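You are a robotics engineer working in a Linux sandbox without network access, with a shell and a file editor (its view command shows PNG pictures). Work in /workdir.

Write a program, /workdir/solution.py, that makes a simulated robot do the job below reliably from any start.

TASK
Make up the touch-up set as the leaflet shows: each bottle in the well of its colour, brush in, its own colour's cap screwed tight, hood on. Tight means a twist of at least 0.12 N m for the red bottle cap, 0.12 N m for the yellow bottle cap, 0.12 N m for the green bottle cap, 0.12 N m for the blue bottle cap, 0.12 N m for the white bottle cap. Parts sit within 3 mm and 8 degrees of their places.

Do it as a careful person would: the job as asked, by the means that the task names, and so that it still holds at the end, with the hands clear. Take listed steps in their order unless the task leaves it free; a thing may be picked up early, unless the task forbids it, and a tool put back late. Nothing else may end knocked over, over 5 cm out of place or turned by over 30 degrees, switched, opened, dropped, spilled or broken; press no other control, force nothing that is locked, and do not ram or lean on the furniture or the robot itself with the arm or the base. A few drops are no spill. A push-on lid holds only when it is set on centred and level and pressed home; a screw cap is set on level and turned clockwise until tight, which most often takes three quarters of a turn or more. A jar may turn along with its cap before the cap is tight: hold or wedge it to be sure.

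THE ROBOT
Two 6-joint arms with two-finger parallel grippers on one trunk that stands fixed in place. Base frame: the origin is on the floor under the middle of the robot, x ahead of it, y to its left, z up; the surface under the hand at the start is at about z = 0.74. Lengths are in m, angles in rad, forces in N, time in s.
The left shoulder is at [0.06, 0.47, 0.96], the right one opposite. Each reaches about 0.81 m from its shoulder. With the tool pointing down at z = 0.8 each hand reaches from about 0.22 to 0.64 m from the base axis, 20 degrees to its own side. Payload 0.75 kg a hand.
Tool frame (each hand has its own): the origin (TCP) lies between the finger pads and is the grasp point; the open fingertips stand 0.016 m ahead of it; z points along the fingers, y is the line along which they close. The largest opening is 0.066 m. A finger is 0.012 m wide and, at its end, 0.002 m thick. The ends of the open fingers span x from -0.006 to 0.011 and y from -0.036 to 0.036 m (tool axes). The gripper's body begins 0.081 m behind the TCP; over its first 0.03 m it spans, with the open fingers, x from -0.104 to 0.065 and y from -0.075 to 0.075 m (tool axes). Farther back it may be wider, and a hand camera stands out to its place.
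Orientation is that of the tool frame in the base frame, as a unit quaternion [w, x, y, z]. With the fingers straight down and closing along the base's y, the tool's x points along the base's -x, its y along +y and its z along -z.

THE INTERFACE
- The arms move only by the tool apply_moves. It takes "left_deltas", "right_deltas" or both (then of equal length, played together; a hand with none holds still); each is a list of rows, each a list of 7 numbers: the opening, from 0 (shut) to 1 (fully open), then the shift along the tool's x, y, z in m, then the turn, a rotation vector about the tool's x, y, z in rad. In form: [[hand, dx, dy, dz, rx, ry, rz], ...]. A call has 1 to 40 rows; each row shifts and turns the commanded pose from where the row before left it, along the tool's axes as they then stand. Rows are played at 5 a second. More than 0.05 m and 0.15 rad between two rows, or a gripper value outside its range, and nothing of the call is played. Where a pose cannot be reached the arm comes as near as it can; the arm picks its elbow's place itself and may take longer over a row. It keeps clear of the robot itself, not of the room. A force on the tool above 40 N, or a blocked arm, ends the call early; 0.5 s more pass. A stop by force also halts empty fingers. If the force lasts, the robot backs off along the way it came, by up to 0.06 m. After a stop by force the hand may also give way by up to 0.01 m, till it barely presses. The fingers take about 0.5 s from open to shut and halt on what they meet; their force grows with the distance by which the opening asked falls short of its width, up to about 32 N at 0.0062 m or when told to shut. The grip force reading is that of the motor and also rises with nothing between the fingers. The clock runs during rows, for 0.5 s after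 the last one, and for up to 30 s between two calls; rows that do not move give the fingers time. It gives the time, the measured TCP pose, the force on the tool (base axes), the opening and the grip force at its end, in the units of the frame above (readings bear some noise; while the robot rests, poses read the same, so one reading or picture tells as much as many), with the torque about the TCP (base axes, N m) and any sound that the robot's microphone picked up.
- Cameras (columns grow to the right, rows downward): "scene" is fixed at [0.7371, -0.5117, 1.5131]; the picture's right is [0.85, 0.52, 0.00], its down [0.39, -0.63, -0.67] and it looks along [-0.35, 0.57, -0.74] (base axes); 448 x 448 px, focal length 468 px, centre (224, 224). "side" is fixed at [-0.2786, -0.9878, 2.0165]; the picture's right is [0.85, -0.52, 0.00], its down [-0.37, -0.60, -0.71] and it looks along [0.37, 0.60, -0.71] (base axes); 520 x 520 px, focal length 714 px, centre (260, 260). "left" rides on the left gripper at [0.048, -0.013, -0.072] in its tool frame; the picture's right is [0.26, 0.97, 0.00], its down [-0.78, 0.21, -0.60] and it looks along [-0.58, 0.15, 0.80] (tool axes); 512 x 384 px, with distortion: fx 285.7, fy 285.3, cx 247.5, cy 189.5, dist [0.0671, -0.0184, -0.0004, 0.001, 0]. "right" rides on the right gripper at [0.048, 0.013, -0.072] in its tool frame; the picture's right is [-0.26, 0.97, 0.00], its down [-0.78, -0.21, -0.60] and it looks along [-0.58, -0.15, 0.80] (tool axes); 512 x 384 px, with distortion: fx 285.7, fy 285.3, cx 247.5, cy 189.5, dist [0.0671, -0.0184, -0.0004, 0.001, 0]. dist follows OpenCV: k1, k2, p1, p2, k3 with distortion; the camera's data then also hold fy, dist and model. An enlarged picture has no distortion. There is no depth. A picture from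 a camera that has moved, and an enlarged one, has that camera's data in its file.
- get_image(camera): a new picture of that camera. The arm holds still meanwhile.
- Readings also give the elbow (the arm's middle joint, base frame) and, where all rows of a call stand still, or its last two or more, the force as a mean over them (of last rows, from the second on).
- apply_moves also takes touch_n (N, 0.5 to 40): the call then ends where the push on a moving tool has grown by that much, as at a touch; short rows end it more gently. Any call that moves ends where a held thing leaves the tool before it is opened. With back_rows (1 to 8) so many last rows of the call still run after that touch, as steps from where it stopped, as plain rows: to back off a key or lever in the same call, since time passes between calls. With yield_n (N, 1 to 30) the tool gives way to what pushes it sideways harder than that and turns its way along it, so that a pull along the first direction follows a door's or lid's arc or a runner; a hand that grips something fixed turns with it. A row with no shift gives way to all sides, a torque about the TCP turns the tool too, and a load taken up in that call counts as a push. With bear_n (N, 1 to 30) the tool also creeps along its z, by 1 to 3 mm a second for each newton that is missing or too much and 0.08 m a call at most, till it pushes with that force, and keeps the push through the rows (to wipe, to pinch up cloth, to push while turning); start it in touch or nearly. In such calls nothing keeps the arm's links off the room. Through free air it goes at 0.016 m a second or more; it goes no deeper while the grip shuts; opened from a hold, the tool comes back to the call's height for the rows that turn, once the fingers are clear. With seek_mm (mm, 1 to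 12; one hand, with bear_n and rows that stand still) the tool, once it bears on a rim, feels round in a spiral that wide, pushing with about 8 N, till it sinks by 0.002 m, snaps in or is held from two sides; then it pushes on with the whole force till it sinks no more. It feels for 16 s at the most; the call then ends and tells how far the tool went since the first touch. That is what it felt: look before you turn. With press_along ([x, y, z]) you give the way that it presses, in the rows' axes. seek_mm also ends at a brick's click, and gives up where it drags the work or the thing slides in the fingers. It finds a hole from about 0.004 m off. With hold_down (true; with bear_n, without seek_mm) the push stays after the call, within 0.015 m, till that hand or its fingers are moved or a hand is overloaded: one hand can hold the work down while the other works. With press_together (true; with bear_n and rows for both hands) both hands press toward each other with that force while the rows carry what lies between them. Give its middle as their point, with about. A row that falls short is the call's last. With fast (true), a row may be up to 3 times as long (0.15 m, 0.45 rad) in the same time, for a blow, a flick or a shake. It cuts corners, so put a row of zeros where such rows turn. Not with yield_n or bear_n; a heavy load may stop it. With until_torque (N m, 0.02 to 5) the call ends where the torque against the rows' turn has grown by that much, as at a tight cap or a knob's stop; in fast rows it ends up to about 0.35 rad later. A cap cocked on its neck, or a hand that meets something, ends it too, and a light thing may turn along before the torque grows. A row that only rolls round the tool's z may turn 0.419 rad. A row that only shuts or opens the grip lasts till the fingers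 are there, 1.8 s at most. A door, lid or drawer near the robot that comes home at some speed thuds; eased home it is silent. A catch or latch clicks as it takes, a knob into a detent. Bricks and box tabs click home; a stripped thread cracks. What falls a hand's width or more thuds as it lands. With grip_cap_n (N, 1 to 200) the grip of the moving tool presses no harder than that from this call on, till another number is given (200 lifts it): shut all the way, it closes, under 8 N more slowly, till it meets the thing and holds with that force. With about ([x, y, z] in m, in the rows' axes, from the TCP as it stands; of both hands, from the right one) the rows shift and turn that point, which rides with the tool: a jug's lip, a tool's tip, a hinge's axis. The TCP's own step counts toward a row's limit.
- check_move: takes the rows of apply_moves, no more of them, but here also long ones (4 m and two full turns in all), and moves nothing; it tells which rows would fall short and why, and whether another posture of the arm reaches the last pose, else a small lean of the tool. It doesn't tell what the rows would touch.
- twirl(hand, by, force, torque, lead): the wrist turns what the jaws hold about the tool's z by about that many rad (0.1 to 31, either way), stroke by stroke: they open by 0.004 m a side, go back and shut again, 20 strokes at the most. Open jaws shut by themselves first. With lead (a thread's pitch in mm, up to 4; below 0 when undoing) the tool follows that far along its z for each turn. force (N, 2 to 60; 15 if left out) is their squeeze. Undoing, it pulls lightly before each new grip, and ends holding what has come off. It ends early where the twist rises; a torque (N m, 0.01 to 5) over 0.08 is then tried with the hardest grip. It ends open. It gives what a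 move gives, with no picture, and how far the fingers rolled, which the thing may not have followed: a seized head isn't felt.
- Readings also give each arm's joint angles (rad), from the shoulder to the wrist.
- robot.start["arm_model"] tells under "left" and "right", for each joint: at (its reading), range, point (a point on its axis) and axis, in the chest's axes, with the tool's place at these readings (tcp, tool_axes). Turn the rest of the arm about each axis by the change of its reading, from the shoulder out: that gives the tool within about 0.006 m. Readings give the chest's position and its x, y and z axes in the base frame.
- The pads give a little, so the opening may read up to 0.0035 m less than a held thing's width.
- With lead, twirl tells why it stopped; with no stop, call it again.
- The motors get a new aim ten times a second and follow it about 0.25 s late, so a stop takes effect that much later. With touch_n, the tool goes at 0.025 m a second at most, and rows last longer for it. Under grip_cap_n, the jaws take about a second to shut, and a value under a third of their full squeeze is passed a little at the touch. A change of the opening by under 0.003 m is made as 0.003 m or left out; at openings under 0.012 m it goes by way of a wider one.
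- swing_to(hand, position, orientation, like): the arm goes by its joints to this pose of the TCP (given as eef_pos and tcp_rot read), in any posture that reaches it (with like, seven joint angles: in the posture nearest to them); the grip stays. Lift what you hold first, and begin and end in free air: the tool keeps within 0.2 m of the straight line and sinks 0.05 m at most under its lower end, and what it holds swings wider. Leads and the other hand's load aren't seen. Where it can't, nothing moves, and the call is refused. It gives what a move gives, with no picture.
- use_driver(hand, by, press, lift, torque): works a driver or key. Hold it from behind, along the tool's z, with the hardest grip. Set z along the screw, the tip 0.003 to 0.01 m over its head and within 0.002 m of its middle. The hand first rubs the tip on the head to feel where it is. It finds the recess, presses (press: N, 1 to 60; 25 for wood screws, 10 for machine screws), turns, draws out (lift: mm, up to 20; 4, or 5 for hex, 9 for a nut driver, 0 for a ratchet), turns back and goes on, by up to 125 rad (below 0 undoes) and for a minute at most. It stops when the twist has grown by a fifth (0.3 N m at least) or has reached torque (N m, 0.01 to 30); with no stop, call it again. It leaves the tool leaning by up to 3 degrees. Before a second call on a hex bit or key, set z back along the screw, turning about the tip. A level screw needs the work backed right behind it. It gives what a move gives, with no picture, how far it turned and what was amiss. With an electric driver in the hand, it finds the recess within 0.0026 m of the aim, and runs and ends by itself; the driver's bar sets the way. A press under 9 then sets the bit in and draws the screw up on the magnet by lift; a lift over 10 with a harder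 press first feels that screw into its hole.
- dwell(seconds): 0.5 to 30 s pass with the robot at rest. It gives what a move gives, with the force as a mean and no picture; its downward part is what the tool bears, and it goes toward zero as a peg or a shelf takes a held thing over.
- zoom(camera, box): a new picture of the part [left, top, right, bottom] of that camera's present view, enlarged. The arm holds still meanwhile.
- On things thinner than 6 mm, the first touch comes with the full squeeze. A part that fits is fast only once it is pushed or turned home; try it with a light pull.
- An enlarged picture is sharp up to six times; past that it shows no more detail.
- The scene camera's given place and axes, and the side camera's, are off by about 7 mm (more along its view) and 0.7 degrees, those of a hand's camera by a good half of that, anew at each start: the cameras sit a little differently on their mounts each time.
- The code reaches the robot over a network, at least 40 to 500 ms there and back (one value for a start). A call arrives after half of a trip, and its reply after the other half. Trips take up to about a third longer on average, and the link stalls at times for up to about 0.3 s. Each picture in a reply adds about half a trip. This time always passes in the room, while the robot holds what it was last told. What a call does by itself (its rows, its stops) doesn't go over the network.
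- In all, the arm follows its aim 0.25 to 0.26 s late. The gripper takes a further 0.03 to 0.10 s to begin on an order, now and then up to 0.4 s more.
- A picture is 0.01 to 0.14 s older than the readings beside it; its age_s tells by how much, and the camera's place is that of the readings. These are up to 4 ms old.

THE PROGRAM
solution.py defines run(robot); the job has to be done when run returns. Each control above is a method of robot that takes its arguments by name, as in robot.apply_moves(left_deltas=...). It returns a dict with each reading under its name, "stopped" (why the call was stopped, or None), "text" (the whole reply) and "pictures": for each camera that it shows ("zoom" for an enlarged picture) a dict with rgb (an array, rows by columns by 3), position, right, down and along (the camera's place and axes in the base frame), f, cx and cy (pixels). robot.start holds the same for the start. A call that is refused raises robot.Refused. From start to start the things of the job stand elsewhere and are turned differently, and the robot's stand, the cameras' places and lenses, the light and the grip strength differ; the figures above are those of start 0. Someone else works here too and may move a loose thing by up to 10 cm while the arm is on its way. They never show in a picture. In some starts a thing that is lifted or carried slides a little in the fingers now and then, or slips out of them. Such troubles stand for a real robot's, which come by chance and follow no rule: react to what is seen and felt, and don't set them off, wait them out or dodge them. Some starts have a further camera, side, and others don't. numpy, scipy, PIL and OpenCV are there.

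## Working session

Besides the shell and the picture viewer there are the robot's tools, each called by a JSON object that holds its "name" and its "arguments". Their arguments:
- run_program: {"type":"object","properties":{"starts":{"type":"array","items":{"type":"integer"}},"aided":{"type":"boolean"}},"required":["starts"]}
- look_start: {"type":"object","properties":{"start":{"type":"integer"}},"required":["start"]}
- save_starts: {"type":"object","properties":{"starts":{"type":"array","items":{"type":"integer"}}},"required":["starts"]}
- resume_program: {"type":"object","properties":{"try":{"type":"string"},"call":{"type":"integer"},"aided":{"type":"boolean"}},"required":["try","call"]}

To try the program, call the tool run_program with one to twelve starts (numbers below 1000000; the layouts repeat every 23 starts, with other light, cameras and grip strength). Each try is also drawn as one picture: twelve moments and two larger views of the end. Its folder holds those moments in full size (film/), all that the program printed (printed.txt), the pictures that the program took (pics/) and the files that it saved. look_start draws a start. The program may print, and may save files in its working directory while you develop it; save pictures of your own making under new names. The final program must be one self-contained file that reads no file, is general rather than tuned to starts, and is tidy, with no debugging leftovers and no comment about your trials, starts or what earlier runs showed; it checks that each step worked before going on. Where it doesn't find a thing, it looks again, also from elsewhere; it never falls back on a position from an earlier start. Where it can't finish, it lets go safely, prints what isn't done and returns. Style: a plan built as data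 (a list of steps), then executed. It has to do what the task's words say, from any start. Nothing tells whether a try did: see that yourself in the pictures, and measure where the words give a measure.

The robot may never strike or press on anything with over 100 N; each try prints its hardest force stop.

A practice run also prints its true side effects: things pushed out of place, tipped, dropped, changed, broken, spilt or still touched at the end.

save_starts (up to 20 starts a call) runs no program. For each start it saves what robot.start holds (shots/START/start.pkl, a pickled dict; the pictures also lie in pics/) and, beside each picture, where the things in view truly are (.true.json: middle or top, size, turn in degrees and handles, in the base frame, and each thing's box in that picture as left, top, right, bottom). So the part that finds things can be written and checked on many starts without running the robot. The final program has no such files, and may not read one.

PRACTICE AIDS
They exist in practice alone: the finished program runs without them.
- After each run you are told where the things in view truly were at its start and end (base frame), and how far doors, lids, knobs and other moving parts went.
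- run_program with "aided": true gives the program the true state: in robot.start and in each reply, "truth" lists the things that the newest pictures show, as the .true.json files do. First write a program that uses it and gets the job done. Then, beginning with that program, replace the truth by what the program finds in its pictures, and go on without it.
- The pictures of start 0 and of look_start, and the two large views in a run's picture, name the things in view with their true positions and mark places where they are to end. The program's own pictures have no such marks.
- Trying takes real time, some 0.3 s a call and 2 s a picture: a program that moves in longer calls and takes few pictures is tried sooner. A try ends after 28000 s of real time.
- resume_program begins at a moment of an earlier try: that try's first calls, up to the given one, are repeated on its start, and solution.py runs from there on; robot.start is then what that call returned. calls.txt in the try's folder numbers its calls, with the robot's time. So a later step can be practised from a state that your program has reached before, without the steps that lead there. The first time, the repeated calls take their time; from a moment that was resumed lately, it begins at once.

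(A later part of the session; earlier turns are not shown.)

{"name": "run_program", "arguments": {"starts": [230,233,235,238,239,241,244,245,246,247,249,250], "aided": true}}

```text
start 230: the program ran to its end; ended at 1259 s after 589 calls; force stops 0; side effects: none; picture: runs/028_start230/film.png
truly, at the start (base frame, m): red touch-up bottle middle [0.308, 0.19, 0.78], turned 20.0 degrees; brush insert middle [0.365, -0.026, 0.76], turned 1.0 degrees; yellow touch-up bottle middle [0.501, 0.388, 0.78], turned -88.0 degrees; brush insert middle [0.38, 0.222, 0.76], turned 52.0 degrees; green touch-up bottle middle [0.529, 0.274, 0.78], turned 52.0 degrees; brush insert middle [0.305, -0.103, 0.76], turned -63.0 degrees; blue touch-up bottle middle [0.41, 0.274, 0.78], turned -131.0 degrees; brush insert middle [0.352, -0.06, 0.76], turned -4.0 degrees; white touch-up bottle middle [0.405, 0.167, 0.78], turned 46.0 degrees; brush insert middle [0.514, -0.288, 0.76], turned -89.0 degrees; clear hood middle [0.57, 0.03, 0.801], turned -90.0 degrees; red bottle cap middle [0.492, -0.2, 0.765], turned -3.0 degrees; yellow bottle cap middle [0.33, 0.065, 0.765], turned -80.0 degrees; green bottle cap middle [0.385, -0.354, 0.753], turned -12.0 degrees; blue bottle cap middle [0.557, -0.258, 0.765], turned 135.0 degrees; white bottle cap middle [0.343, -0.275, 0.765], turned 76.0 degrees
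truly, at the end (base frame, m): red touch-up bottle middle [0.486, 0.131, 0.792], turned -89.0 degrees; brush insert middle [0.486, 0.131, 0.806], turned 41.0 degrees; yellow touch-up bottle middle [0.485, 0.081, 0.792], turned -89.0 degrees; brush insert middle [0.486, 0.081, 0.806], turned 85.0 degrees; green touch-up bottle middle [0.486, 0.031, 0.792], turned -90.0 degrees; brush insert middle [0.483, -0.069, 0.806], turned 120.0 degrees; blue touch-up bottle middle [0.485, -0.019, 0.792], turned -90.0 degrees; brush insert middle [0.485, -0.019, 0.806], turned -174.0 degrees; white touch-up bottle middle [0.484, -0.069, 0.792], turned -91.0 degrees; brush insert middle [0.485, 0.033, 0.806], turned 119.0 degrees; clear hood middle [0.486, 0.03, 0.813], turned -90.0 degrees; red bottle cap middle [0.486, 0.131, 0.824], turned -98.0 degrees; yellow bottle cap middle [0.485, 0.081, 0.824], turned -166.0 degrees; green bottle cap middle [0.486, 0.031, 0.824], turned 119.0 degrees; blue bottle cap middle [0.485, -0.019, 0.824], turned 82.0 degrees; white bottle cap middle [0.484, -0.069, 0.824], turned 76.0 degrees
All done.

start 233: the program ran to its end; ended at 1169 s after 558 calls; force stops 0; side effects: none; picture: runs/028_start233/film.png
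truly, at the start (base frame, m): red touch-up bottle middle [0.336, 0.391, 0.78], turned 9.0 degrees; brush insert middle [0.58, 0.388, 0.76], turned 38.0 degrees; yellow touch-up bottle middle [0.511, 0.391, 0.78], turned -14.0 degrees; brush insert middle [0.324, 0.047, 0.76], turned 86.0 degrees; green touch-up bottle middle [0.417, 0.455, 0.78], turned 168.0 degrees; brush insert middle [0.523, -0.157, 0.76], turned 40.0 degrees; blue touch-up bottle middle [0.33, 0.319, 0.78], turned 131.0 degrees; brush insert middle [0.33, -0.197, 0.76], turned -155.0 degrees; white touch-up bottle middle [0.494, 0.477, 0.78], turned -16.0 degrees; brush insert middle [0.53, 0.34, 0.76], turned -100.0 degrees; clear hood middle [0.57, 0.13, 0.801], turned -90.0 degrees; red bottle cap middle [0.418, -0.011, 0.765], turned 168.0 degrees; yellow bottle cap middle [0.554, -0.213, 0.765], turned 101.0 degrees; green bottle cap middle [0.287, -0.055, 0.765], turned 37.0 degrees; blue bottle cap middle [0.389, -0.218, 0.765], turned 110.0 degrees; white bottle cap middle [0.32, -0.145, 0.765], turned 152.0 degrees
truly, at the end (base frame, m): red touch-up bottle middle [0.486, 0.229, 0.792], turned -89.0 degrees; brush insert middle [0.487, 0.179, 0.806], turned 96.0 degrees; yellow touch-up bottle middle [0.486, 0.179, 0.792], turned -90.0 degrees; brush insert middle [0.486, 0.229, 0.806], turned 78.0 degrees; green touch-up bottle middle [0.485, 0.129, 0.792], turned -89.0 degrees; brush insert middle [0.485, 0.079, 0.806], turned 76.0 degrees; blue touch-up bottle middle [0.485, 0.08, 0.792], turned -89.0 degrees; brush insert middle [0.484, 0.03, 0.806], turned 71.0 degrees; white touch-up bottle middle [0.485, 0.029, 0.792], turned -89.0 degrees; brush insert middle [0.486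, 0.129, 0.806], turned 88.0 degrees; clear hood middle [0.485, 0.129, 0.813], turned -90.0 degrees; red bottle cap middle [0.486, 0.229, 0.824], turned 105.0 degrees; yellow bottle cap middle [0.486, 0.179, 0.824], turned 20.0 degrees; green bottle cap middle [0.485, 0.129, 0.824], turned 3.0 degrees; blue bottle cap middle [0.485, 0.08, 0.824], turned 11.0 degrees; white bottle cap middle [0.485, 0.029, 0.824], turned 127.0 degrees
All done.

start 235: the program ran to its end; ended at 1471 s after 653 calls; force stops 0; side effects: none; picture: runs/028_start235/film.png
truly, at the start (base frame, m): red touch-up bottle middle [0.547, 0.44, 0.78], turned 33.0 degrees; brush insert middle [0.457, 0.095, 0.76], turned 119.0 degrees; yellow touch-up bottle middle [0.563, 0.313, 0.78], turned -3.0 degrees; brush insert middle [0.379, 0.031, 0.76], turned 149.0 degrees; green touch-up bottle middle [0.379, 0.485, 0.78], turned 119.0 degrees; brush insert middle [0.613, 0.383, 0.76], turned 43.0 degrees; blue touch-up bottle middle [0.351, 0.129, 0.78], turned -68.0 degrees; brush insert middle [0.371, 0.181, 0.76], turned 130.0 degrees; white touch-up bottle middle [0.391, 0.299, 0.78], turned 58.0 degrees; brush insert middle [0.614, -0.108, 0.76], turned 89.0 degrees; clear hood middle [0.62, 0.13, 0.801], turned -90.0 degrees; red bottle cap middle [0.457, -0.263, 0.753], turned -180.0 degrees; yellow bottle cap middle [0.36, -0.026, 0.765], turned 38.0 degrees; green bottle cap middle [0.453, -0.039, 0.765], turned 154.0 degrees; blue bottle cap middle [0.536, -0.258, 0.753], turned 0.0 degrees; white bottle cap middle [0.406, -0.155, 0.765], turned 30.0 degrees
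truly, at the end (base frame, m): red touch-up bottle middle [0.536, 0.229, 0.792], turned -88.0 degrees; brush insert middle [0.536, 0.229, 0.806], turned 32.0 degrees; yellow touch-up bottle middle [0.537, 0.178, 0.792], turned -89.0 degrees; brush insert middle [0.536, 0.178, 0.806], turned 59.0 degrees; green touch-up bottle middle [0.536, 0.129, 0.792], turned -89.0 degrees; brush insert middle [0.536, 0.128, 0.806], turned 88.0 degrees; blue touch-up bottle middle [0.537, 0.079, 0.792], turned -89.0 degrees; brush insert middle [0.536, 0.079, 0.806], turned 49.0 degrees; white touch-up bottle middle [0.537, 0.029, 0.792], turned -90.0 degrees; brush insert middle [0.537, 0.027, 0.806], turned 160.0 degrees; clear hood middle [0.537, 0.128, 0.813], turned -90.0 degrees; red bottle cap middle [0.536, 0.229, 0.824], turned 71.0 degrees; yellow bottle cap middle [0.537, 0.178, 0.824], turned -15.0 degrees; green bottle cap middle [0.536, 0.129, 0.824], turned 102.0 degrees; blue bottle cap middle [0.537, 0.079, 0.824], turned 25.0 degrees; white bottle cap middle [0.537, 0.029, 0.824], turned -12.0 degrees
All done.

start 238: the program ran to its end; ended at 1293 s after 615 calls; force stops 0; side effects: none; picture: runs/028_start238/film.png
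truly, at the start (base frame, m): red touch-up bottle middle [0.297, 0.302, 0.78], turned 160.0 degrees; brush insert middle [0.341, 0.096, 0.76], turned 25.0 degrees; yellow touch-up bottle middle [0.54, 0.305, 0.78], turned 170.0 degrees; brush insert middle [0.359, 0.25, 0.76], turned -177.0 degrees; green touch-up bottle middle [0.578, 0.198, 0.78], turned 163.0 degrees; brush insert middle [0.357, -0.236, 0.76], turned 27.0 degrees; blue touch-up bottle middle [0.333, 0.015, 0.78], turned 72.0 degrees; brush insert middle [0.342, -0.167, 0.76], turned 130.0 degrees; white touch-up bottle middle [0.496, 0.453, 0.755], turned -101.0 degrees; brush insert middle [0.394, -0.227, 0.76], turned -66.0 degrees; clear hood middle [0.57, 0.03, 0.801], turned -90.0 degrees; red bottle cap middle [0.579, -0.138, 0.765], turned 49.0 degrees; yellow bottle cap middle [0.448, -0.315, 0.765], turned 157.0 degrees; green bottle cap middle [0.57, -0.273, 0.765], turned 32.0 degrees; blue bottle cap middle [0.33, -0.063, 0.765], turned 160.0 degrees; white bottle cap middle [0.511, -0.307, 0.765], turned 59.0 degrees
truly, at the end (base frame, m): red touch-up bottle middle [0.482, 0.132, 0.792], turned -91.0 degrees; brush insert middle [0.483, 0.032, 0.806], turned 44.0 degrees; yellow touch-up bottle middle [0.482, 0.082, 0.792], turned -90.0 degrees; brush insert middle [0.482, 0.131, 0.806], turned 127.0 degrees; green touch-up bottle middle [0.482, 0.031, 0.792], turned -91.0 degrees; brush insert middle [0.483, 0.082, 0.806], turned 154.0 degrees; blue touch-up bottle middle [0.482, -0.019, 0.792], turned -90.0 degrees; brush insert middle [0.482, -0.019, 0.806], turned -164.0 degrees; white touch-up bottle middle [0.483, -0.068, 0.792], turned -90.0 degrees; brush insert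 middle [0.484, -0.068, 0.806], turned 15.0 degrees; clear hood middle [0.483, 0.032, 0.813], turned -90.0 degrees; red bottle cap middle [0.482, 0.132, 0.824], turned -14.0 degrees; yellow bottle cap middle [0.482, 0.082, 0.824], turned 89.0 degrees; green bottle cap middle [0.482, 0.031, 0.824], turned -42.0 degrees; blue bottle cap middle [0.482, -0.019, 0.824], turned 104.0 degrees; white bottle cap middle [0.483, -0.068, 0.824], turned 9.0 degrees
a brush into the green bottle: the brush is not where it was
All done.

start 239: the program ran to its end; ended at 1298 s after 587 calls; force stops 0; side effects: none; picture: runs/028_start239/film.png
truly, at the start (base frame, m): red touch-up bottle middle [0.519, 0.298, 0.78], turned -37.0 degrees; brush insert middle [0.326, -0.037, 0.76], turned -68.0 degrees; yellow touch-up bottle middle [0.323, 0.447, 0.755], turned -74.0 degrees; brush insert middle [0.542, -0.171, 0.76], turned 9.0 degrees; green touch-up bottle middle [0.296, 0.313, 0.78], turned -175.0 degrees; brush insert middle [0.573, 0.198, 0.76], turned -111.0 degrees; blue touch-up bottle middle [0.33, 0.083, 0.78], turned -116.0 degrees; brush insert middle [0.31, 0.266, 0.76], turned 19.0 degrees; white touch-up bottle middle [0.438, 0.209, 0.78], turned 76.0 degrees; brush insert middle [0.337, 0.173, 0.76], turned -44.0 degrees; clear hood middle [0.57, 0.03, 0.801], turned -90.0 degrees; red bottle cap middle [0.341, -0.206, 0.765], turned 109.0 degrees; yellow bottle cap middle [0.552, -0.257, 0.765], turned 55.0 degrees; green bottle cap middle [0.428, -0.23, 0.765], turned -34.0 degrees; blue bottle cap middle [0.527, -0.211, 0.765], turned -166.0 degrees; white bottle cap middle [0.417, -0.119, 0.765], turned 112.0 degrees
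truly, at the end (base frame, m): red touch-up bottle middle [0.487, 0.129, 0.792], turned -90.0 degrees; brush insert middle [0.487, -0.02, 0.806], turned 98.0 degrees; yellow touch-up bottle middle [0.487, 0.079, 0.792], turned -90.0 degrees; brush insert middle [0.487, 0.13, 0.806], turned 19.0 degrees; green touch-up bottle middle [0.486, 0.03, 0.792], turned -90.0 degrees; brush insert middle [0.486, -0.071, 0.806], turned 128.0 degrees; blue touch-up bottle middle [0.486, -0.02, 0.792], turned -90.0 degrees; brush insert middle [0.486, 0.078, 0.806], turned 94.0 degrees; white touch-up bottle middle [0.486, -0.071, 0.792], turned -90.0 degrees; brush insert middle [0.486, 0.03, 0.806], turned -17.0 degrees; clear hood middle [0.486, 0.028, 0.813], turned -90.0 degrees; red bottle cap middle [0.487, 0.129, 0.824], turned 177.0 degrees; yellow bottle cap middle [0.487, 0.079, 0.824], turned -16.0 degrees; green bottle cap middle [0.486, 0.03, 0.824], turned -138.0 degrees; blue bottle cap middle [0.486, -0.02, 0.824], turned 139.0 degrees; white bottle cap middle [0.486, -0.071, 0.824], turned 8.0 degrees
All done.

start 241: the program ran to its end; ended at 1478 s after 685 calls; force stops 0; side effects: none; picture: runs/028_start241/film.png
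truly, at the start (base frame, m): red touch-up bottle middle [0.519, 0.224, 0.78], turned -41.0 degrees; brush insert middle [0.323, 0.414, 0.767], turned -165.0 degrees; yellow touch-up bottle middle [0.465, 0.22, 0.78], turned 10.0 degrees; brush insert middle [0.523, 0.331, 0.76], turned -155.0 degrees; green touch-up bottle middle [0.541, 0.378, 0.78], turned -128.0 degrees; brush insert middle [0.427, 0.361, 0.76], turned -95.0 degrees; blue touch-up bottle middle [0.417, 0.008, 0.78], turned -100.0 degrees; brush insert middle [0.318, -0.199, 0.76], turned -73.0 degrees; white touch-up bottle middle [0.467, 0.265, 0.78], turned -91.0 degrees; brush insert middle [0.308, 0.254, 0.76], turned 24.0 degrees; clear hood middle [0.57, 0.03, 0.801], turned -90.0 degrees; red bottle cap middle [0.533, -0.313, 0.765], turned 71.0 degrees; yellow bottle cap middle [0.56, -0.138, 0.765], turned -50.0 degrees; green bottle cap middle [0.579, -0.227, 0.765], turned -62.0 degrees; blue bottle cap middle [0.415, -0.315, 0.765], turned -76.0 degrees; white bottle cap middle [0.351, 0.033, 0.765], turned -141.0 degrees
truly, at the end (base frame, m): red touch-up bottle middle [0.486, 0.131, 0.792], turned -87.0 degrees; brush insert middle [0.485, 0.132, 0.806], turned -27.0 degrees; yellow touch-up bottle middle [0.485, 0.08, 0.792], turned -90.0 degrees; brush insert middle [0.485, 0.03, 0.806], turned -16.0 degrees; green touch-up bottle middle [0.486, 0.03, 0.792], turned -90.0 degrees; brush insert middle [0.485, -0.07, 0.806], turned 70.0 degrees; blue touch-up bottle middle [0.485, -0.019, 0.792], turned -90.0 degrees; white touch-up bottle middle [0.485, -0.069, 0.792], turned -89.0 degrees; brush insert middle [0.484, -0.019, 0.806], turned 87.0 degrees; clear hood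 middle [0.485, 0.029, 0.831], turned -91.0 degrees; red bottle cap middle [0.486, 0.131, 0.824], turned -16.0 degrees; yellow bottle cap middle [0.485, 0.08, 0.824], turned -132.0 degrees; green bottle cap middle [0.486, 0.03, 0.824], turned -109.0 degrees; blue bottle cap middle [0.485, -0.019, 0.824], turned 104.0 degrees; white bottle cap middle [0.485, -0.069, 0.824], turned 81.0 degrees
white cap screwed tight: the white cap is not where it was
All done.

start 244: the program ran to its end; ended at 1229 s after 578 calls; force stops 0; side effects: none; picture: runs/028_start244/film.png
truly, at the start (base frame, m): red touch-up bottle middle [0.361, 0.207, 0.78], turned 153.0 degrees; brush insert middle [0.424, -0.107, 0.76], turned 47.0 degrees; yellow touch-up bottle middle [0.567, 0.246, 0.78], turned 45.0 degrees; brush insert middle [0.354, -0.25, 0.76], turned -164.0 degrees; green touch-up bottle middle [0.317, 0.294, 0.78], turned -157.0 degrees; brush insert middle [0.345, -0.184, 0.76], turned 142.0 degrees; blue touch-up bottle middle [0.482, 0.255, 0.78], turned -104.0 degrees; brush insert middle [0.306, -0.23, 0.76], turned 157.0 degrees; white touch-up bottle middle [0.352, 0.123, 0.78], turned 78.0 degrees; brush insert middle [0.408, 0.172, 0.76], turned -107.0 degrees; clear hood middle [0.57, 0.03, 0.801], turned -90.0 degrees; red bottle cap middle [0.494, -0.314, 0.765], turned 96.0 degrees; yellow bottle cap middle [0.416, -0.359, 0.753], turned 178.0 degrees; green bottle cap middle [0.349, -0.129, 0.765], turned -52.0 degrees; blue bottle cap middle [0.3, -0.009, 0.765], turned 105.0 degrees; white bottle cap middle [0.311, 0.045, 0.765], turned -81.0 degrees
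truly, at the end (base frame, m): red touch-up bottle middle [0.485, 0.129, 0.792], turned -88.0 degrees; yellow touch-up bottle middle [0.485, 0.08, 0.792], turned -90.0 degrees; brush insert middle [0.486, 0.029, 0.806], turned 137.0 degrees; green touch-up bottle middle [0.485, 0.028, 0.792], turned -90.0 degrees; brush insert middle [0.486, 0.128, 0.806], turned 105.0 degrees; blue touch-up bottle middle [0.485, -0.021, 0.792], turned -90.0 degrees; brush insert middle [0.486, -0.07, 0.806], turned -143.0 degrees; white touch-up bottle middle [0.485, -0.071, 0.792], turned -91.0 degrees; brush insert middle [0.485, -0.019, 0.806], turned 111.0 degrees; clear hood middle [0.486, 0.028, 0.813], turned -90.0 degrees; red bottle cap middle [0.485, 0.129, 0.824], turned 4.0 degrees; yellow bottle cap middle [0.485, 0.08, 0.824], turned -160.0 degrees; green bottle cap middle [0.485, 0.028, 0.824], turned -165.0 degrees; blue bottle cap middle [0.485, -0.021, 0.824], turned 37.0 degrees; white bottle cap middle [0.485, -0.071, 0.824], turned -176.0 degrees
All done.

start 245: the program ran to its end; ended at 1199 s after 581 calls; force stops 0; side effects: none; picture: runs/028_start245/film.png
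truly, at the start (base frame, m): red touch-up bottle middle [0.38, 0.388, 0.78], turned -65.0 degrees; brush insert middle [0.35, 0.284, 0.76], turned 88.0 degrees; yellow touch-up bottle middle [0.403, 0.336, 0.78], turned -83.0 degrees; brush insert middle [0.637, 0.288, 0.76], turned 161.0 degrees; green touch-up bottle middle [0.603, 0.346, 0.78], turned -96.0 degrees; brush insert middle [0.467, -0.034, 0.76], turned -152.0 degrees; blue touch-up bottle middle [0.611, 0.465, 0.78], turned 135.0 degrees; brush insert middle [0.525, -0.044, 0.76], turned 40.0 degrees; white touch-up bottle middle [0.47, 0.263, 0.78], turned -1.0 degrees; brush insert middle [0.356, -0.193, 0.76], turned -81.0 degrees; clear hood middle [0.545, -0.204, 0.801], turned 179.0 degrees; red bottle cap middle [0.538, -0.12, 0.765], turned -179.0 degrees; yellow bottle cap middle [0.59, -0.136, 0.765], turned 150.0 degrees; green bottle cap middle [0.45, -0.103, 0.765], turned 141.0 degrees; blue bottle cap middle [0.575, -0.077, 0.765], turned 145.0 degrees; white bottle cap middle [0.351, -0.152, 0.765], turned -112.0 degrees
truly, at the end (base frame, m): red touch-up bottle middle [0.536, 0.229, 0.792], turned -89.0 degrees; brush insert middle [0.538, 0.18, 0.806], turned -29.0 degrees; yellow touch-up bottle middle [0.536, 0.18, 0.792], turned -88.0 degrees; brush insert middle [0.535, 0.03, 0.806], turned 98.0 degrees; green touch-up bottle middle [0.536, 0.13, 0.792], turned -89.0 degrees; brush insert middle [0.535, 0.13, 0.806], turned 36.0 degrees; blue touch-up bottle middle [0.536, 0.08, 0.792], turned -90.0 degrees; brush insert middle [0.537, 0.23, 0.806], turned 22.0 degrees; white touch-up bottle middle [0.536, 0.029, 0.792], turned -90.0 degrees; brush insert middle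 [0.537, 0.079, 0.806], turned 154.0 degrees; clear hood middle [0.536, 0.13, 0.813], turned 90.0 degrees; red bottle cap middle [0.536, 0.229, 0.824], turned -146.0 degrees; yellow bottle cap middle [0.536, 0.18, 0.824], turned 164.0 degrees; green bottle cap middle [0.536, 0.13, 0.824], turned 132.0 degrees; blue bottle cap middle [0.536, 0.08, 0.824], turned 118.0 degrees; white bottle cap middle [0.536, 0.029, 0.824], turned -128.0 degrees
All done.

start 246: the program ran to its end; ended at 1206 s after 593 calls; force stops 0; side effects: none; picture: runs/028_start246/film.png
truly, at the start (base frame, m): red touch-up bottle middle [0.501, 0.376, 0.78], turned 119.0 degrees; brush insert middle [0.436, -0.182, 0.76], turned 18.0 degrees; yellow touch-up bottle middle [0.376, 0.323, 0.78], turned -70.0 degrees; brush insert middle [0.309, 0.323, 0.76], turned -58.0 degrees; green touch-up bottle middle [0.476, 0.272, 0.78], turned 77.0 degrees; brush insert middle [0.363, -0.083, 0.76], turned 32.0 degrees; blue touch-up bottle middle [0.348, 0.115, 0.78], turned -90.0 degrees; brush insert middle [0.43, -0.295, 0.76], turned 167.0 degrees; white touch-up bottle middle [0.303, 0.175, 0.78], turned 141.0 degrees; brush insert middle [0.568, -0.126, 0.76], turned -102.0 degrees; clear hood middle [0.57, 0.03, 0.801], turned -90.0 degrees; red bottle cap middle [0.467, -0.239, 0.765], turned 40.0 degrees; yellow bottle cap middle [0.553, -0.282, 0.765], turned 79.0 degrees; green bottle cap middle [0.33, 0.02, 0.765], turned 1.0 degrees; blue bottle cap middle [0.339, -0.283, 0.765], turned 112.0 degrees; white bottle cap middle [0.322, -0.171, 0.765], turned -162.0 degrees
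truly, at the end (base frame, m): red touch-up bottle middle [0.484, 0.131, 0.792], turned -89.0 degrees; brush insert middle [0.484, -0.019, 0.806], turned -163.0 degrees; yellow touch-up bottle middle [0.484, 0.081, 0.792], turned -89.0 degrees; brush insert middle [0.484, -0.068, 0.806], turned 90.0 degrees; green touch-up bottle middle [0.484, 0.031, 0.792], turned -91.0 degrees; brush insert middle [0.484, 0.031, 0.806], turned 75.0 degrees; blue touch-up bottle middle [0.484, -0.019, 0.792], turned -90.0 degrees; brush insert middle [0.484, 0.082, 0.806], turned 179.0 degrees; white touch-up bottle middle [0.484, -0.069, 0.792], turned -90.0 degrees; brush insert middle [0.484, 0.131, 0.806], turned 109.0 degrees; clear hood middle [0.485, 0.031, 0.813], turned -90.0 degrees; red bottle cap middle [0.484, 0.131, 0.824], turned -56.0 degrees; yellow bottle cap middle [0.484, 0.081, 0.824], turned 93.0 degrees; green bottle cap middle [0.484, 0.031, 0.824], turned -76.0 degrees; blue bottle cap middle [0.484, -0.019, 0.824], turned 115.0 degrees; white bottle cap middle [0.484, -0.069, 0.824], turned 135.0 degrees
All done.

start 247: the program ran to its end; ended at 1392 s after 634 calls; force stops 0; side effects: none; picture: runs/028_start247/film.png
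truly, at the start (base frame, m): red touch-up bottle middle [0.334, 0.033, 0.78], turned 26.0 degrees; brush insert middle [0.353, 0.155, 0.76], turned 14.0 degrees; yellow touch-up bottle middle [0.439, 0.443, 0.755], turned 169.0 degrees; brush insert middle [0.43, -0.145, 0.76], turned 113.0 degrees; green touch-up bottle middle [0.466, 0.34, 0.78], turned 169.0 degrees; brush insert middle [0.516, 0.297, 0.76], turned 11.0 degrees; blue touch-up bottle middle [0.537, 0.238, 0.78], turned 37.0 degrees; brush insert middle [0.345, -0.013, 0.76], turned -113.0 degrees; white touch-up bottle middle [0.402, 0.162, 0.78], turned -108.0 degrees; brush insert middle [0.287, 0.24, 0.755], turned -63.0 degrees; clear hood middle [0.57, 0.03, 0.801], turned -90.0 degrees; red bottle cap middle [0.334, -0.142, 0.765], turned 45.0 degrees; yellow bottle cap middle [0.297, -0.059, 0.765], turned 41.0 degrees; green bottle cap middle [0.367, -0.298, 0.765], turned 175.0 degrees; blue bottle cap middle [0.403, -0.233, 0.765], turned 21.0 degrees; white bottle cap middle [0.528, -0.215, 0.765], turned -172.0 degrees
truly, at the end (base frame, m): red touch-up bottle middle [0.488, 0.13, 0.792], turned -90.0 degrees; brush insert middle [0.488, 0.129, 0.806], turned 12.0 degrees; yellow touch-up bottle middle [0.487, 0.079, 0.792], turned -90.0 degrees; brush insert middle [0.487, -0.021, 0.806], turned 170.0 degrees; green touch-up bottle middle [0.487, 0.03, 0.792], turned -91.0 degrees; brush insert middle [0.488, 0.079, 0.806], turned 1.0 degrees; blue touch-up bottle middle [0.487, -0.02, 0.792], turned -90.0 degrees; brush insert middle [0.487, 0.031, 0.806], turned 136.0 degrees; white touch-up bottle middle [0.487, -0.07, 0.792], turned -90.0 degrees; brush insert middle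 [0.487, -0.069, 0.806], turned 113.0 degrees; clear hood middle [0.487, 0.029, 0.813], turned -90.0 degrees; red bottle cap middle [0.488, 0.13, 0.824], turned 24.0 degrees; yellow bottle cap middle [0.487, 0.079, 0.824], turned -2.0 degrees; green bottle cap middle [0.487, 0.03, 0.824], turned -180.0 degrees; blue bottle cap middle [0.487, -0.02, 0.824], turned -79.0 degrees; white bottle cap middle [0.487, -0.07, 0.824], turned 149.0 degrees
All done.

start 249: the program ran to its end; ended at 1318 s after 601 calls; force stops 0; side effects: none; picture: runs/028_start249/film.png
truly, at the start (base frame, m): red touch-up bottle middle [0.536, 0.231, 0.78], turned -73.0 degrees; brush insert middle [0.471, 0.251, 0.76], turned 162.0 degrees; yellow touch-up bottle middle [0.519, 0.442, 0.755], turned 89.0 degrees; brush insert middle [0.355, -0.013, 0.76], turned 89.0 degrees; green touch-up bottle middle [0.318, 0.192, 0.78], turned 13.0 degrees; brush insert middle [0.342, 0.137, 0.76], turned -107.0 degrees; blue touch-up bottle middle [0.393, 0.369, 0.78], turned 141.0 degrees; brush insert middle [0.369, -0.133, 0.76], turned 44.0 degrees; white touch-up bottle middle [0.447, 0.375, 0.78], turned -147.0 degrees; brush insert middle [0.431, -0.027, 0.76], turned -159.0 degrees; clear hood middle [0.555, 0.057, 0.801], turned 90.0 degrees; red bottle cap middle [0.559, -0.228, 0.765], turned -147.0 degrees; yellow bottle cap middle [0.551, -0.18, 0.765], turned 142.0 degrees; green bottle cap middle [0.324, -0.089, 0.765], turned 49.0 degrees; blue bottle cap middle [0.352, -0.313, 0.765], turned -108.0 degrees; white bottle cap middle [0.336, -0.255, 0.765], turned -141.0 degrees
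truly, at the end (base frame, m): red touch-up bottle middle [0.486, 0.13, 0.792], turned -90.0 degrees; brush insert middle [0.486, 0.031, 0.806], turned 27.0 degrees; yellow touch-up bottle middle [0.485, 0.08, 0.792], turned -90.0 degrees; brush insert middle [0.485, -0.069, 0.806], turned 82.0 degrees; green touch-up bottle middle [0.485, 0.031, 0.792], turned -90.0 degrees; brush insert middle [0.485, 0.079, 0.806], turned 75.0 degrees; blue touch-up bottle middle [0.485, -0.02, 0.792], turned -90.0 degrees; brush insert middle [0.484, -0.02, 0.806], turned 89.0 degrees; white touch-up bottle middle [0.485, -0.069, 0.792], turned -90.0 degrees; brush insert middle [0.487, 0.13, 0.806], turned 79.0 degrees; clear hood middle [0.485, 0.031, 0.813], turned 90.0 degrees; red bottle cap middle [0.486, 0.13, 0.824], turned 125.0 degrees; yellow bottle cap middle [0.485, 0.08, 0.824], turned 151.0 degrees; green bottle cap middle [0.485, 0.031, 0.824], turned -2.0 degrees; blue bottle cap middle [0.485, -0.02, 0.824], turned 139.0 degrees; white bottle cap middle [0.485, -0.069, 0.824], turned 137.0 degrees
All done.

start 250: the program ran to its end; ended at 1245 s after 627 calls; force stops 0; side effects: none; picture: runs/028_start250/film.png
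truly, at the start (base frame, m): red touch-up bottle middle [0.566, 0.341, 0.78], turned 147.0 degrees; brush insert middle [0.318, 0.265, 0.76], turned -21.0 degrees; yellow touch-up bottle middle [0.563, 0.207, 0.78], turned 63.0 degrees; brush insert middle [0.311, 0.352, 0.76], turned -32.0 degrees; green touch-up bottle middle [0.362, 0.241, 0.78], turned 57.0 degrees; brush insert middle [0.453, -0.154, 0.76], turned -113.0 degrees; blue touch-up bottle middle [0.363, 0.353, 0.78], turned -15.0 degrees; brush insert middle [0.461, -0.253, 0.76], turned 89.0 degrees; white touch-up bottle middle [0.451, 0.228, 0.78], turned -10.0 degrees; brush insert middle [0.512, 0.237, 0.76], turned 39.0 degrees; clear hood middle [0.57, 0.03, 0.801], turned -90.0 degrees; red bottle cap middle [0.305, -0.202, 0.765], turned -116.0 degrees; yellow bottle cap middle [0.334, -0.258, 0.765], turned -124.0 degrees; green bottle cap middle [0.429, -0.075, 0.765], turned -15.0 degrees; blue bottle cap middle [0.327, -0.002, 0.765], turned -56.0 degrees; white bottle cap middle [0.525, -0.2, 0.765], turned -145.0 degrees
truly, at the end (base frame, m): red touch-up bottle middle [0.485, 0.131, 0.792], turned -90.0 degrees; brush insert middle [0.483, -0.02, 0.806], turned 60.0 degrees; yellow touch-up bottle middle [0.484, 0.081, 0.792], turned -90.0 degrees; brush insert middle [0.483, 0.031, 0.806], turned 2.0 degrees; green touch-up bottle middle [0.484, 0.031, 0.792], turned -90.0 degrees; brush insert middle [0.483, 0.082, 0.806], turned 116.0 degrees; blue touch-up bottle middle [0.484, -0.019, 0.792], turned -90.0 degrees; brush insert middle [0.483, -0.069, 0.806], turned 161.0 degrees; white touch-up bottle middle [0.484, -0.069, 0.792], turned -90.0 degrees; brush insert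 middle [0.486, 0.131, 0.806], turned 124.0 degrees; clear hood middle [0.485, 0.031, 0.813], turned -90.0 degrees; red bottle cap middle [0.485, 0.131, 0.824], turned -175.0 degrees; yellow bottle cap middle [0.484, 0.081, 0.824], turned 129.0 degrees; green bottle cap middle [0.484, 0.031, 0.824], turned -32.0 degrees; blue bottle cap middle [0.484, -0.019, 0.824], turned -128.0 degrees; white bottle cap middle [0.484, -0.069, 0.824], turned 161.0 degrees
All done.
```

```bash
cd /workdir; grep -n "TROUBLE\|STOPPED\|CRASH\|REFUSED\|SOUND" runs/028_start*/log.txt | cut -c1-220; tail -40 runs/028_start241/log.txt | cut -c1-220
```

```text
runs/028_start238/log.txt:148:[173 306s cpu65] TROUBLE a brush into the green bottle: the brush is not where it was
runs/028_start241/log.txt:364:[482 1062s cpu182] TROUBLE white cap screwed tight: the white cap is not where it was
[618 1333s cpu206] pic 163 locate white bottle 0.91 50 0.85 [-0.3 -0.1 -0.5 -0.2  0.3 -0.3] | true-est [4.9 0.6 0.4] yaw -90 tilt 0
[619 1336s cpu206] steer z 27 miss [-0.1  1.3  0.7] F [0.9 1.  3.2]
[620 1337s cpu206] steer z 14 miss [1.8 2.  5.4] F [ 3.3  3.6 13.5]
[621 1339s cpu206] steer z 42 miss [ 0.4 -1.2 -1.7] F [-0.1 -0.1 -5.2]
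[622 1339s cpu206] pic 164 load white cap 0.79 62 1 [ 0.2 -0.1 -0.1  0.4  3.4 -0. ] | true-est [5.5 0.4 0.1] yaw 148 tilt 4
[623 1339s cpu207] pic 165 tray 0.74 45 0.68
[624 1339s cpu207] pic 166 locate white bottle 0.92 46 0.86 [ 0.4  0.5  0.1 -0.2  0.3  0.2] | true-est [5.4 0.1 0.3] yaw -90 tilt 0
[625 1342s cpu207] steer z 27 miss [-0.5 -0.1 -1. ] F [ 9.2  8.9 -1. ]
[626 1344s cpu207] steer z 14 miss [ 0.5 -0.1 -0.1] F [1.4 0.7 2. ]
[627 1345s cpu207] steer z 4 miss [1.6 0.1 1.7] F [ 2.   0.8 10.7]
[627 1345s cpu207] cap [ 1.8 -0.2  0.2]
[627 1345s cpu207] cap [ 1.8 -0.2  0.2]
[627 1345s cpu207] cap [ 1.8 -0.2  0.2]
[630 1348s cpu207] pic 167 locate white cap 0.90 94 0.84 [ 0.1  0.1  0.5 -0.1  0.1  0.1] | true-est [ 5.   0.8 -0.5] yaw 149 tilt 0
[632 1352s cpu207] pic 168 locate white cap 0.87 92 0.78 [-0.4 -0.4  0.1  0.  -0.   0. ] | true-est [ 5.3  1.2 -0.6] yaw 149 tilt 0
[632 1352s cpu207] strokes right 19 tilt 8
[635 1360s cpu207] stroke 135 of 135.0 None w 24.3 T [ 0.11 -0.07  0.05] F [-7.1 -7.1 -0.8] h 5.6
[639 1372s cpu207] stroke 135 of 135.0 None w 24.3 T [ 0.2  -0.11  0.06] F [-8.4 -8.6  0.3] h 4.7
[643 1384s cpu208] stroke 135 of 135.0 None w 24.3 T [ 0.14 -0.02  0.09] F [-9.  -9.6 -0.5] h 3.8
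[647 1397s cpu208] stroke 135 of 135.0 None w 24.5 T [-0.06  0.04  0.06] F [-10.1 -11.    1.1] h 2.9
[651 1410s cpu208] stroke 135 of 135.0 None w 24.3 T [0.03 0.05 0.04] F [ -9.6 -10.5   0.7] h 2.0
[655 1423s cpu208] stroke 114 of 135.0 stopped in row 17 (right hand): the torq w 24.5 T [-0.33  0.12 -0.12] F [6.1 7.6 5.9] h 1.1
[660 1431s cpu208] stroke 5 of 45.0 stopped in row 4 (right hand): the torqu w 24.5 T [ 0.03 -0.12  0.02] F [-8.8 -7.2 -1.8] h 0.3
[663 1435s cpu208] step hood on
[663 1435s cpu208] plan hood 13.0 left w50 tilt38>37 to [0.48  0.03  0.813] checks 4
[666 1446s cpu209] pic 169 locate hood 0.98 117 0.97 [ 0.5  1.4  0.1  0.   0.1 -0.2] | true-est [ 4.5  0.3 -0.2] yaw -90 tilt 0
[668 1449s cpu209] at grip [ 1.1 -0.4  0.5 -0.1  0.  -0.1]
[669 1450s cpu209] take hood width 49.6 of 50.0 open 66
[672 1454s cpu209] pic 170 load hood 0.98 112 1 [-5.4  0.   7.9  0.   0.1 -0.1] | true-est [ 4.  -0.8 10.7] yaw -90 tilt 1
[673 1454s cpu210] pic 171 tray 0.63 50 0.58
[674 1458s cpu210] steer z 40 miss [ 0.1 -0.5 -2.4] F [0.4 0.5 0.2]
[675 1458s cpu210] pic 172 load hood 0.94 112 1 [-0.6 -0.1  1.2  0.   0.  -0. ] | true-est [ 3.7  0.1 11.8] yaw -90 tilt 0
[676 1461s cpu210] steer z 38 miss [-0.1  2.2 -3.2] F [-6.9 10.2 -3.1]
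[677 1462s cpu210] steer z 29 miss [-0.7  1.5 -1.8] F [-7.4 10.6 -2.2]
[678 1464s cpu210] steer z 19 miss [-2.  -0.4 -2.6] F [-4.2  5.6 -1.1]
[679 1465s cpu210] steer z 19 miss [ 0.5 -0.4 -3.1] F [  9.7 -11.9  -3. ]
[680 1467s cpu210] steer z 12 miss [-1.7 -0.9 -3.5] F [ 6.5 -9.6 -4.3]
[681 1468s cpu210] steer z -1 miss [ 0.7 -1.8  8. ] F [-6.3  7.3  5.4]
[684 1472s cpu210] pic 173 locate hood 0.85 99 0.46 [ 4.5 -0.5  0.5 -0.   0.3 -0.8] | true-est [ 0.4 -0.3 17.4] yaw -91 tilt 0
[685 1478s cpu210] END rss 327
```

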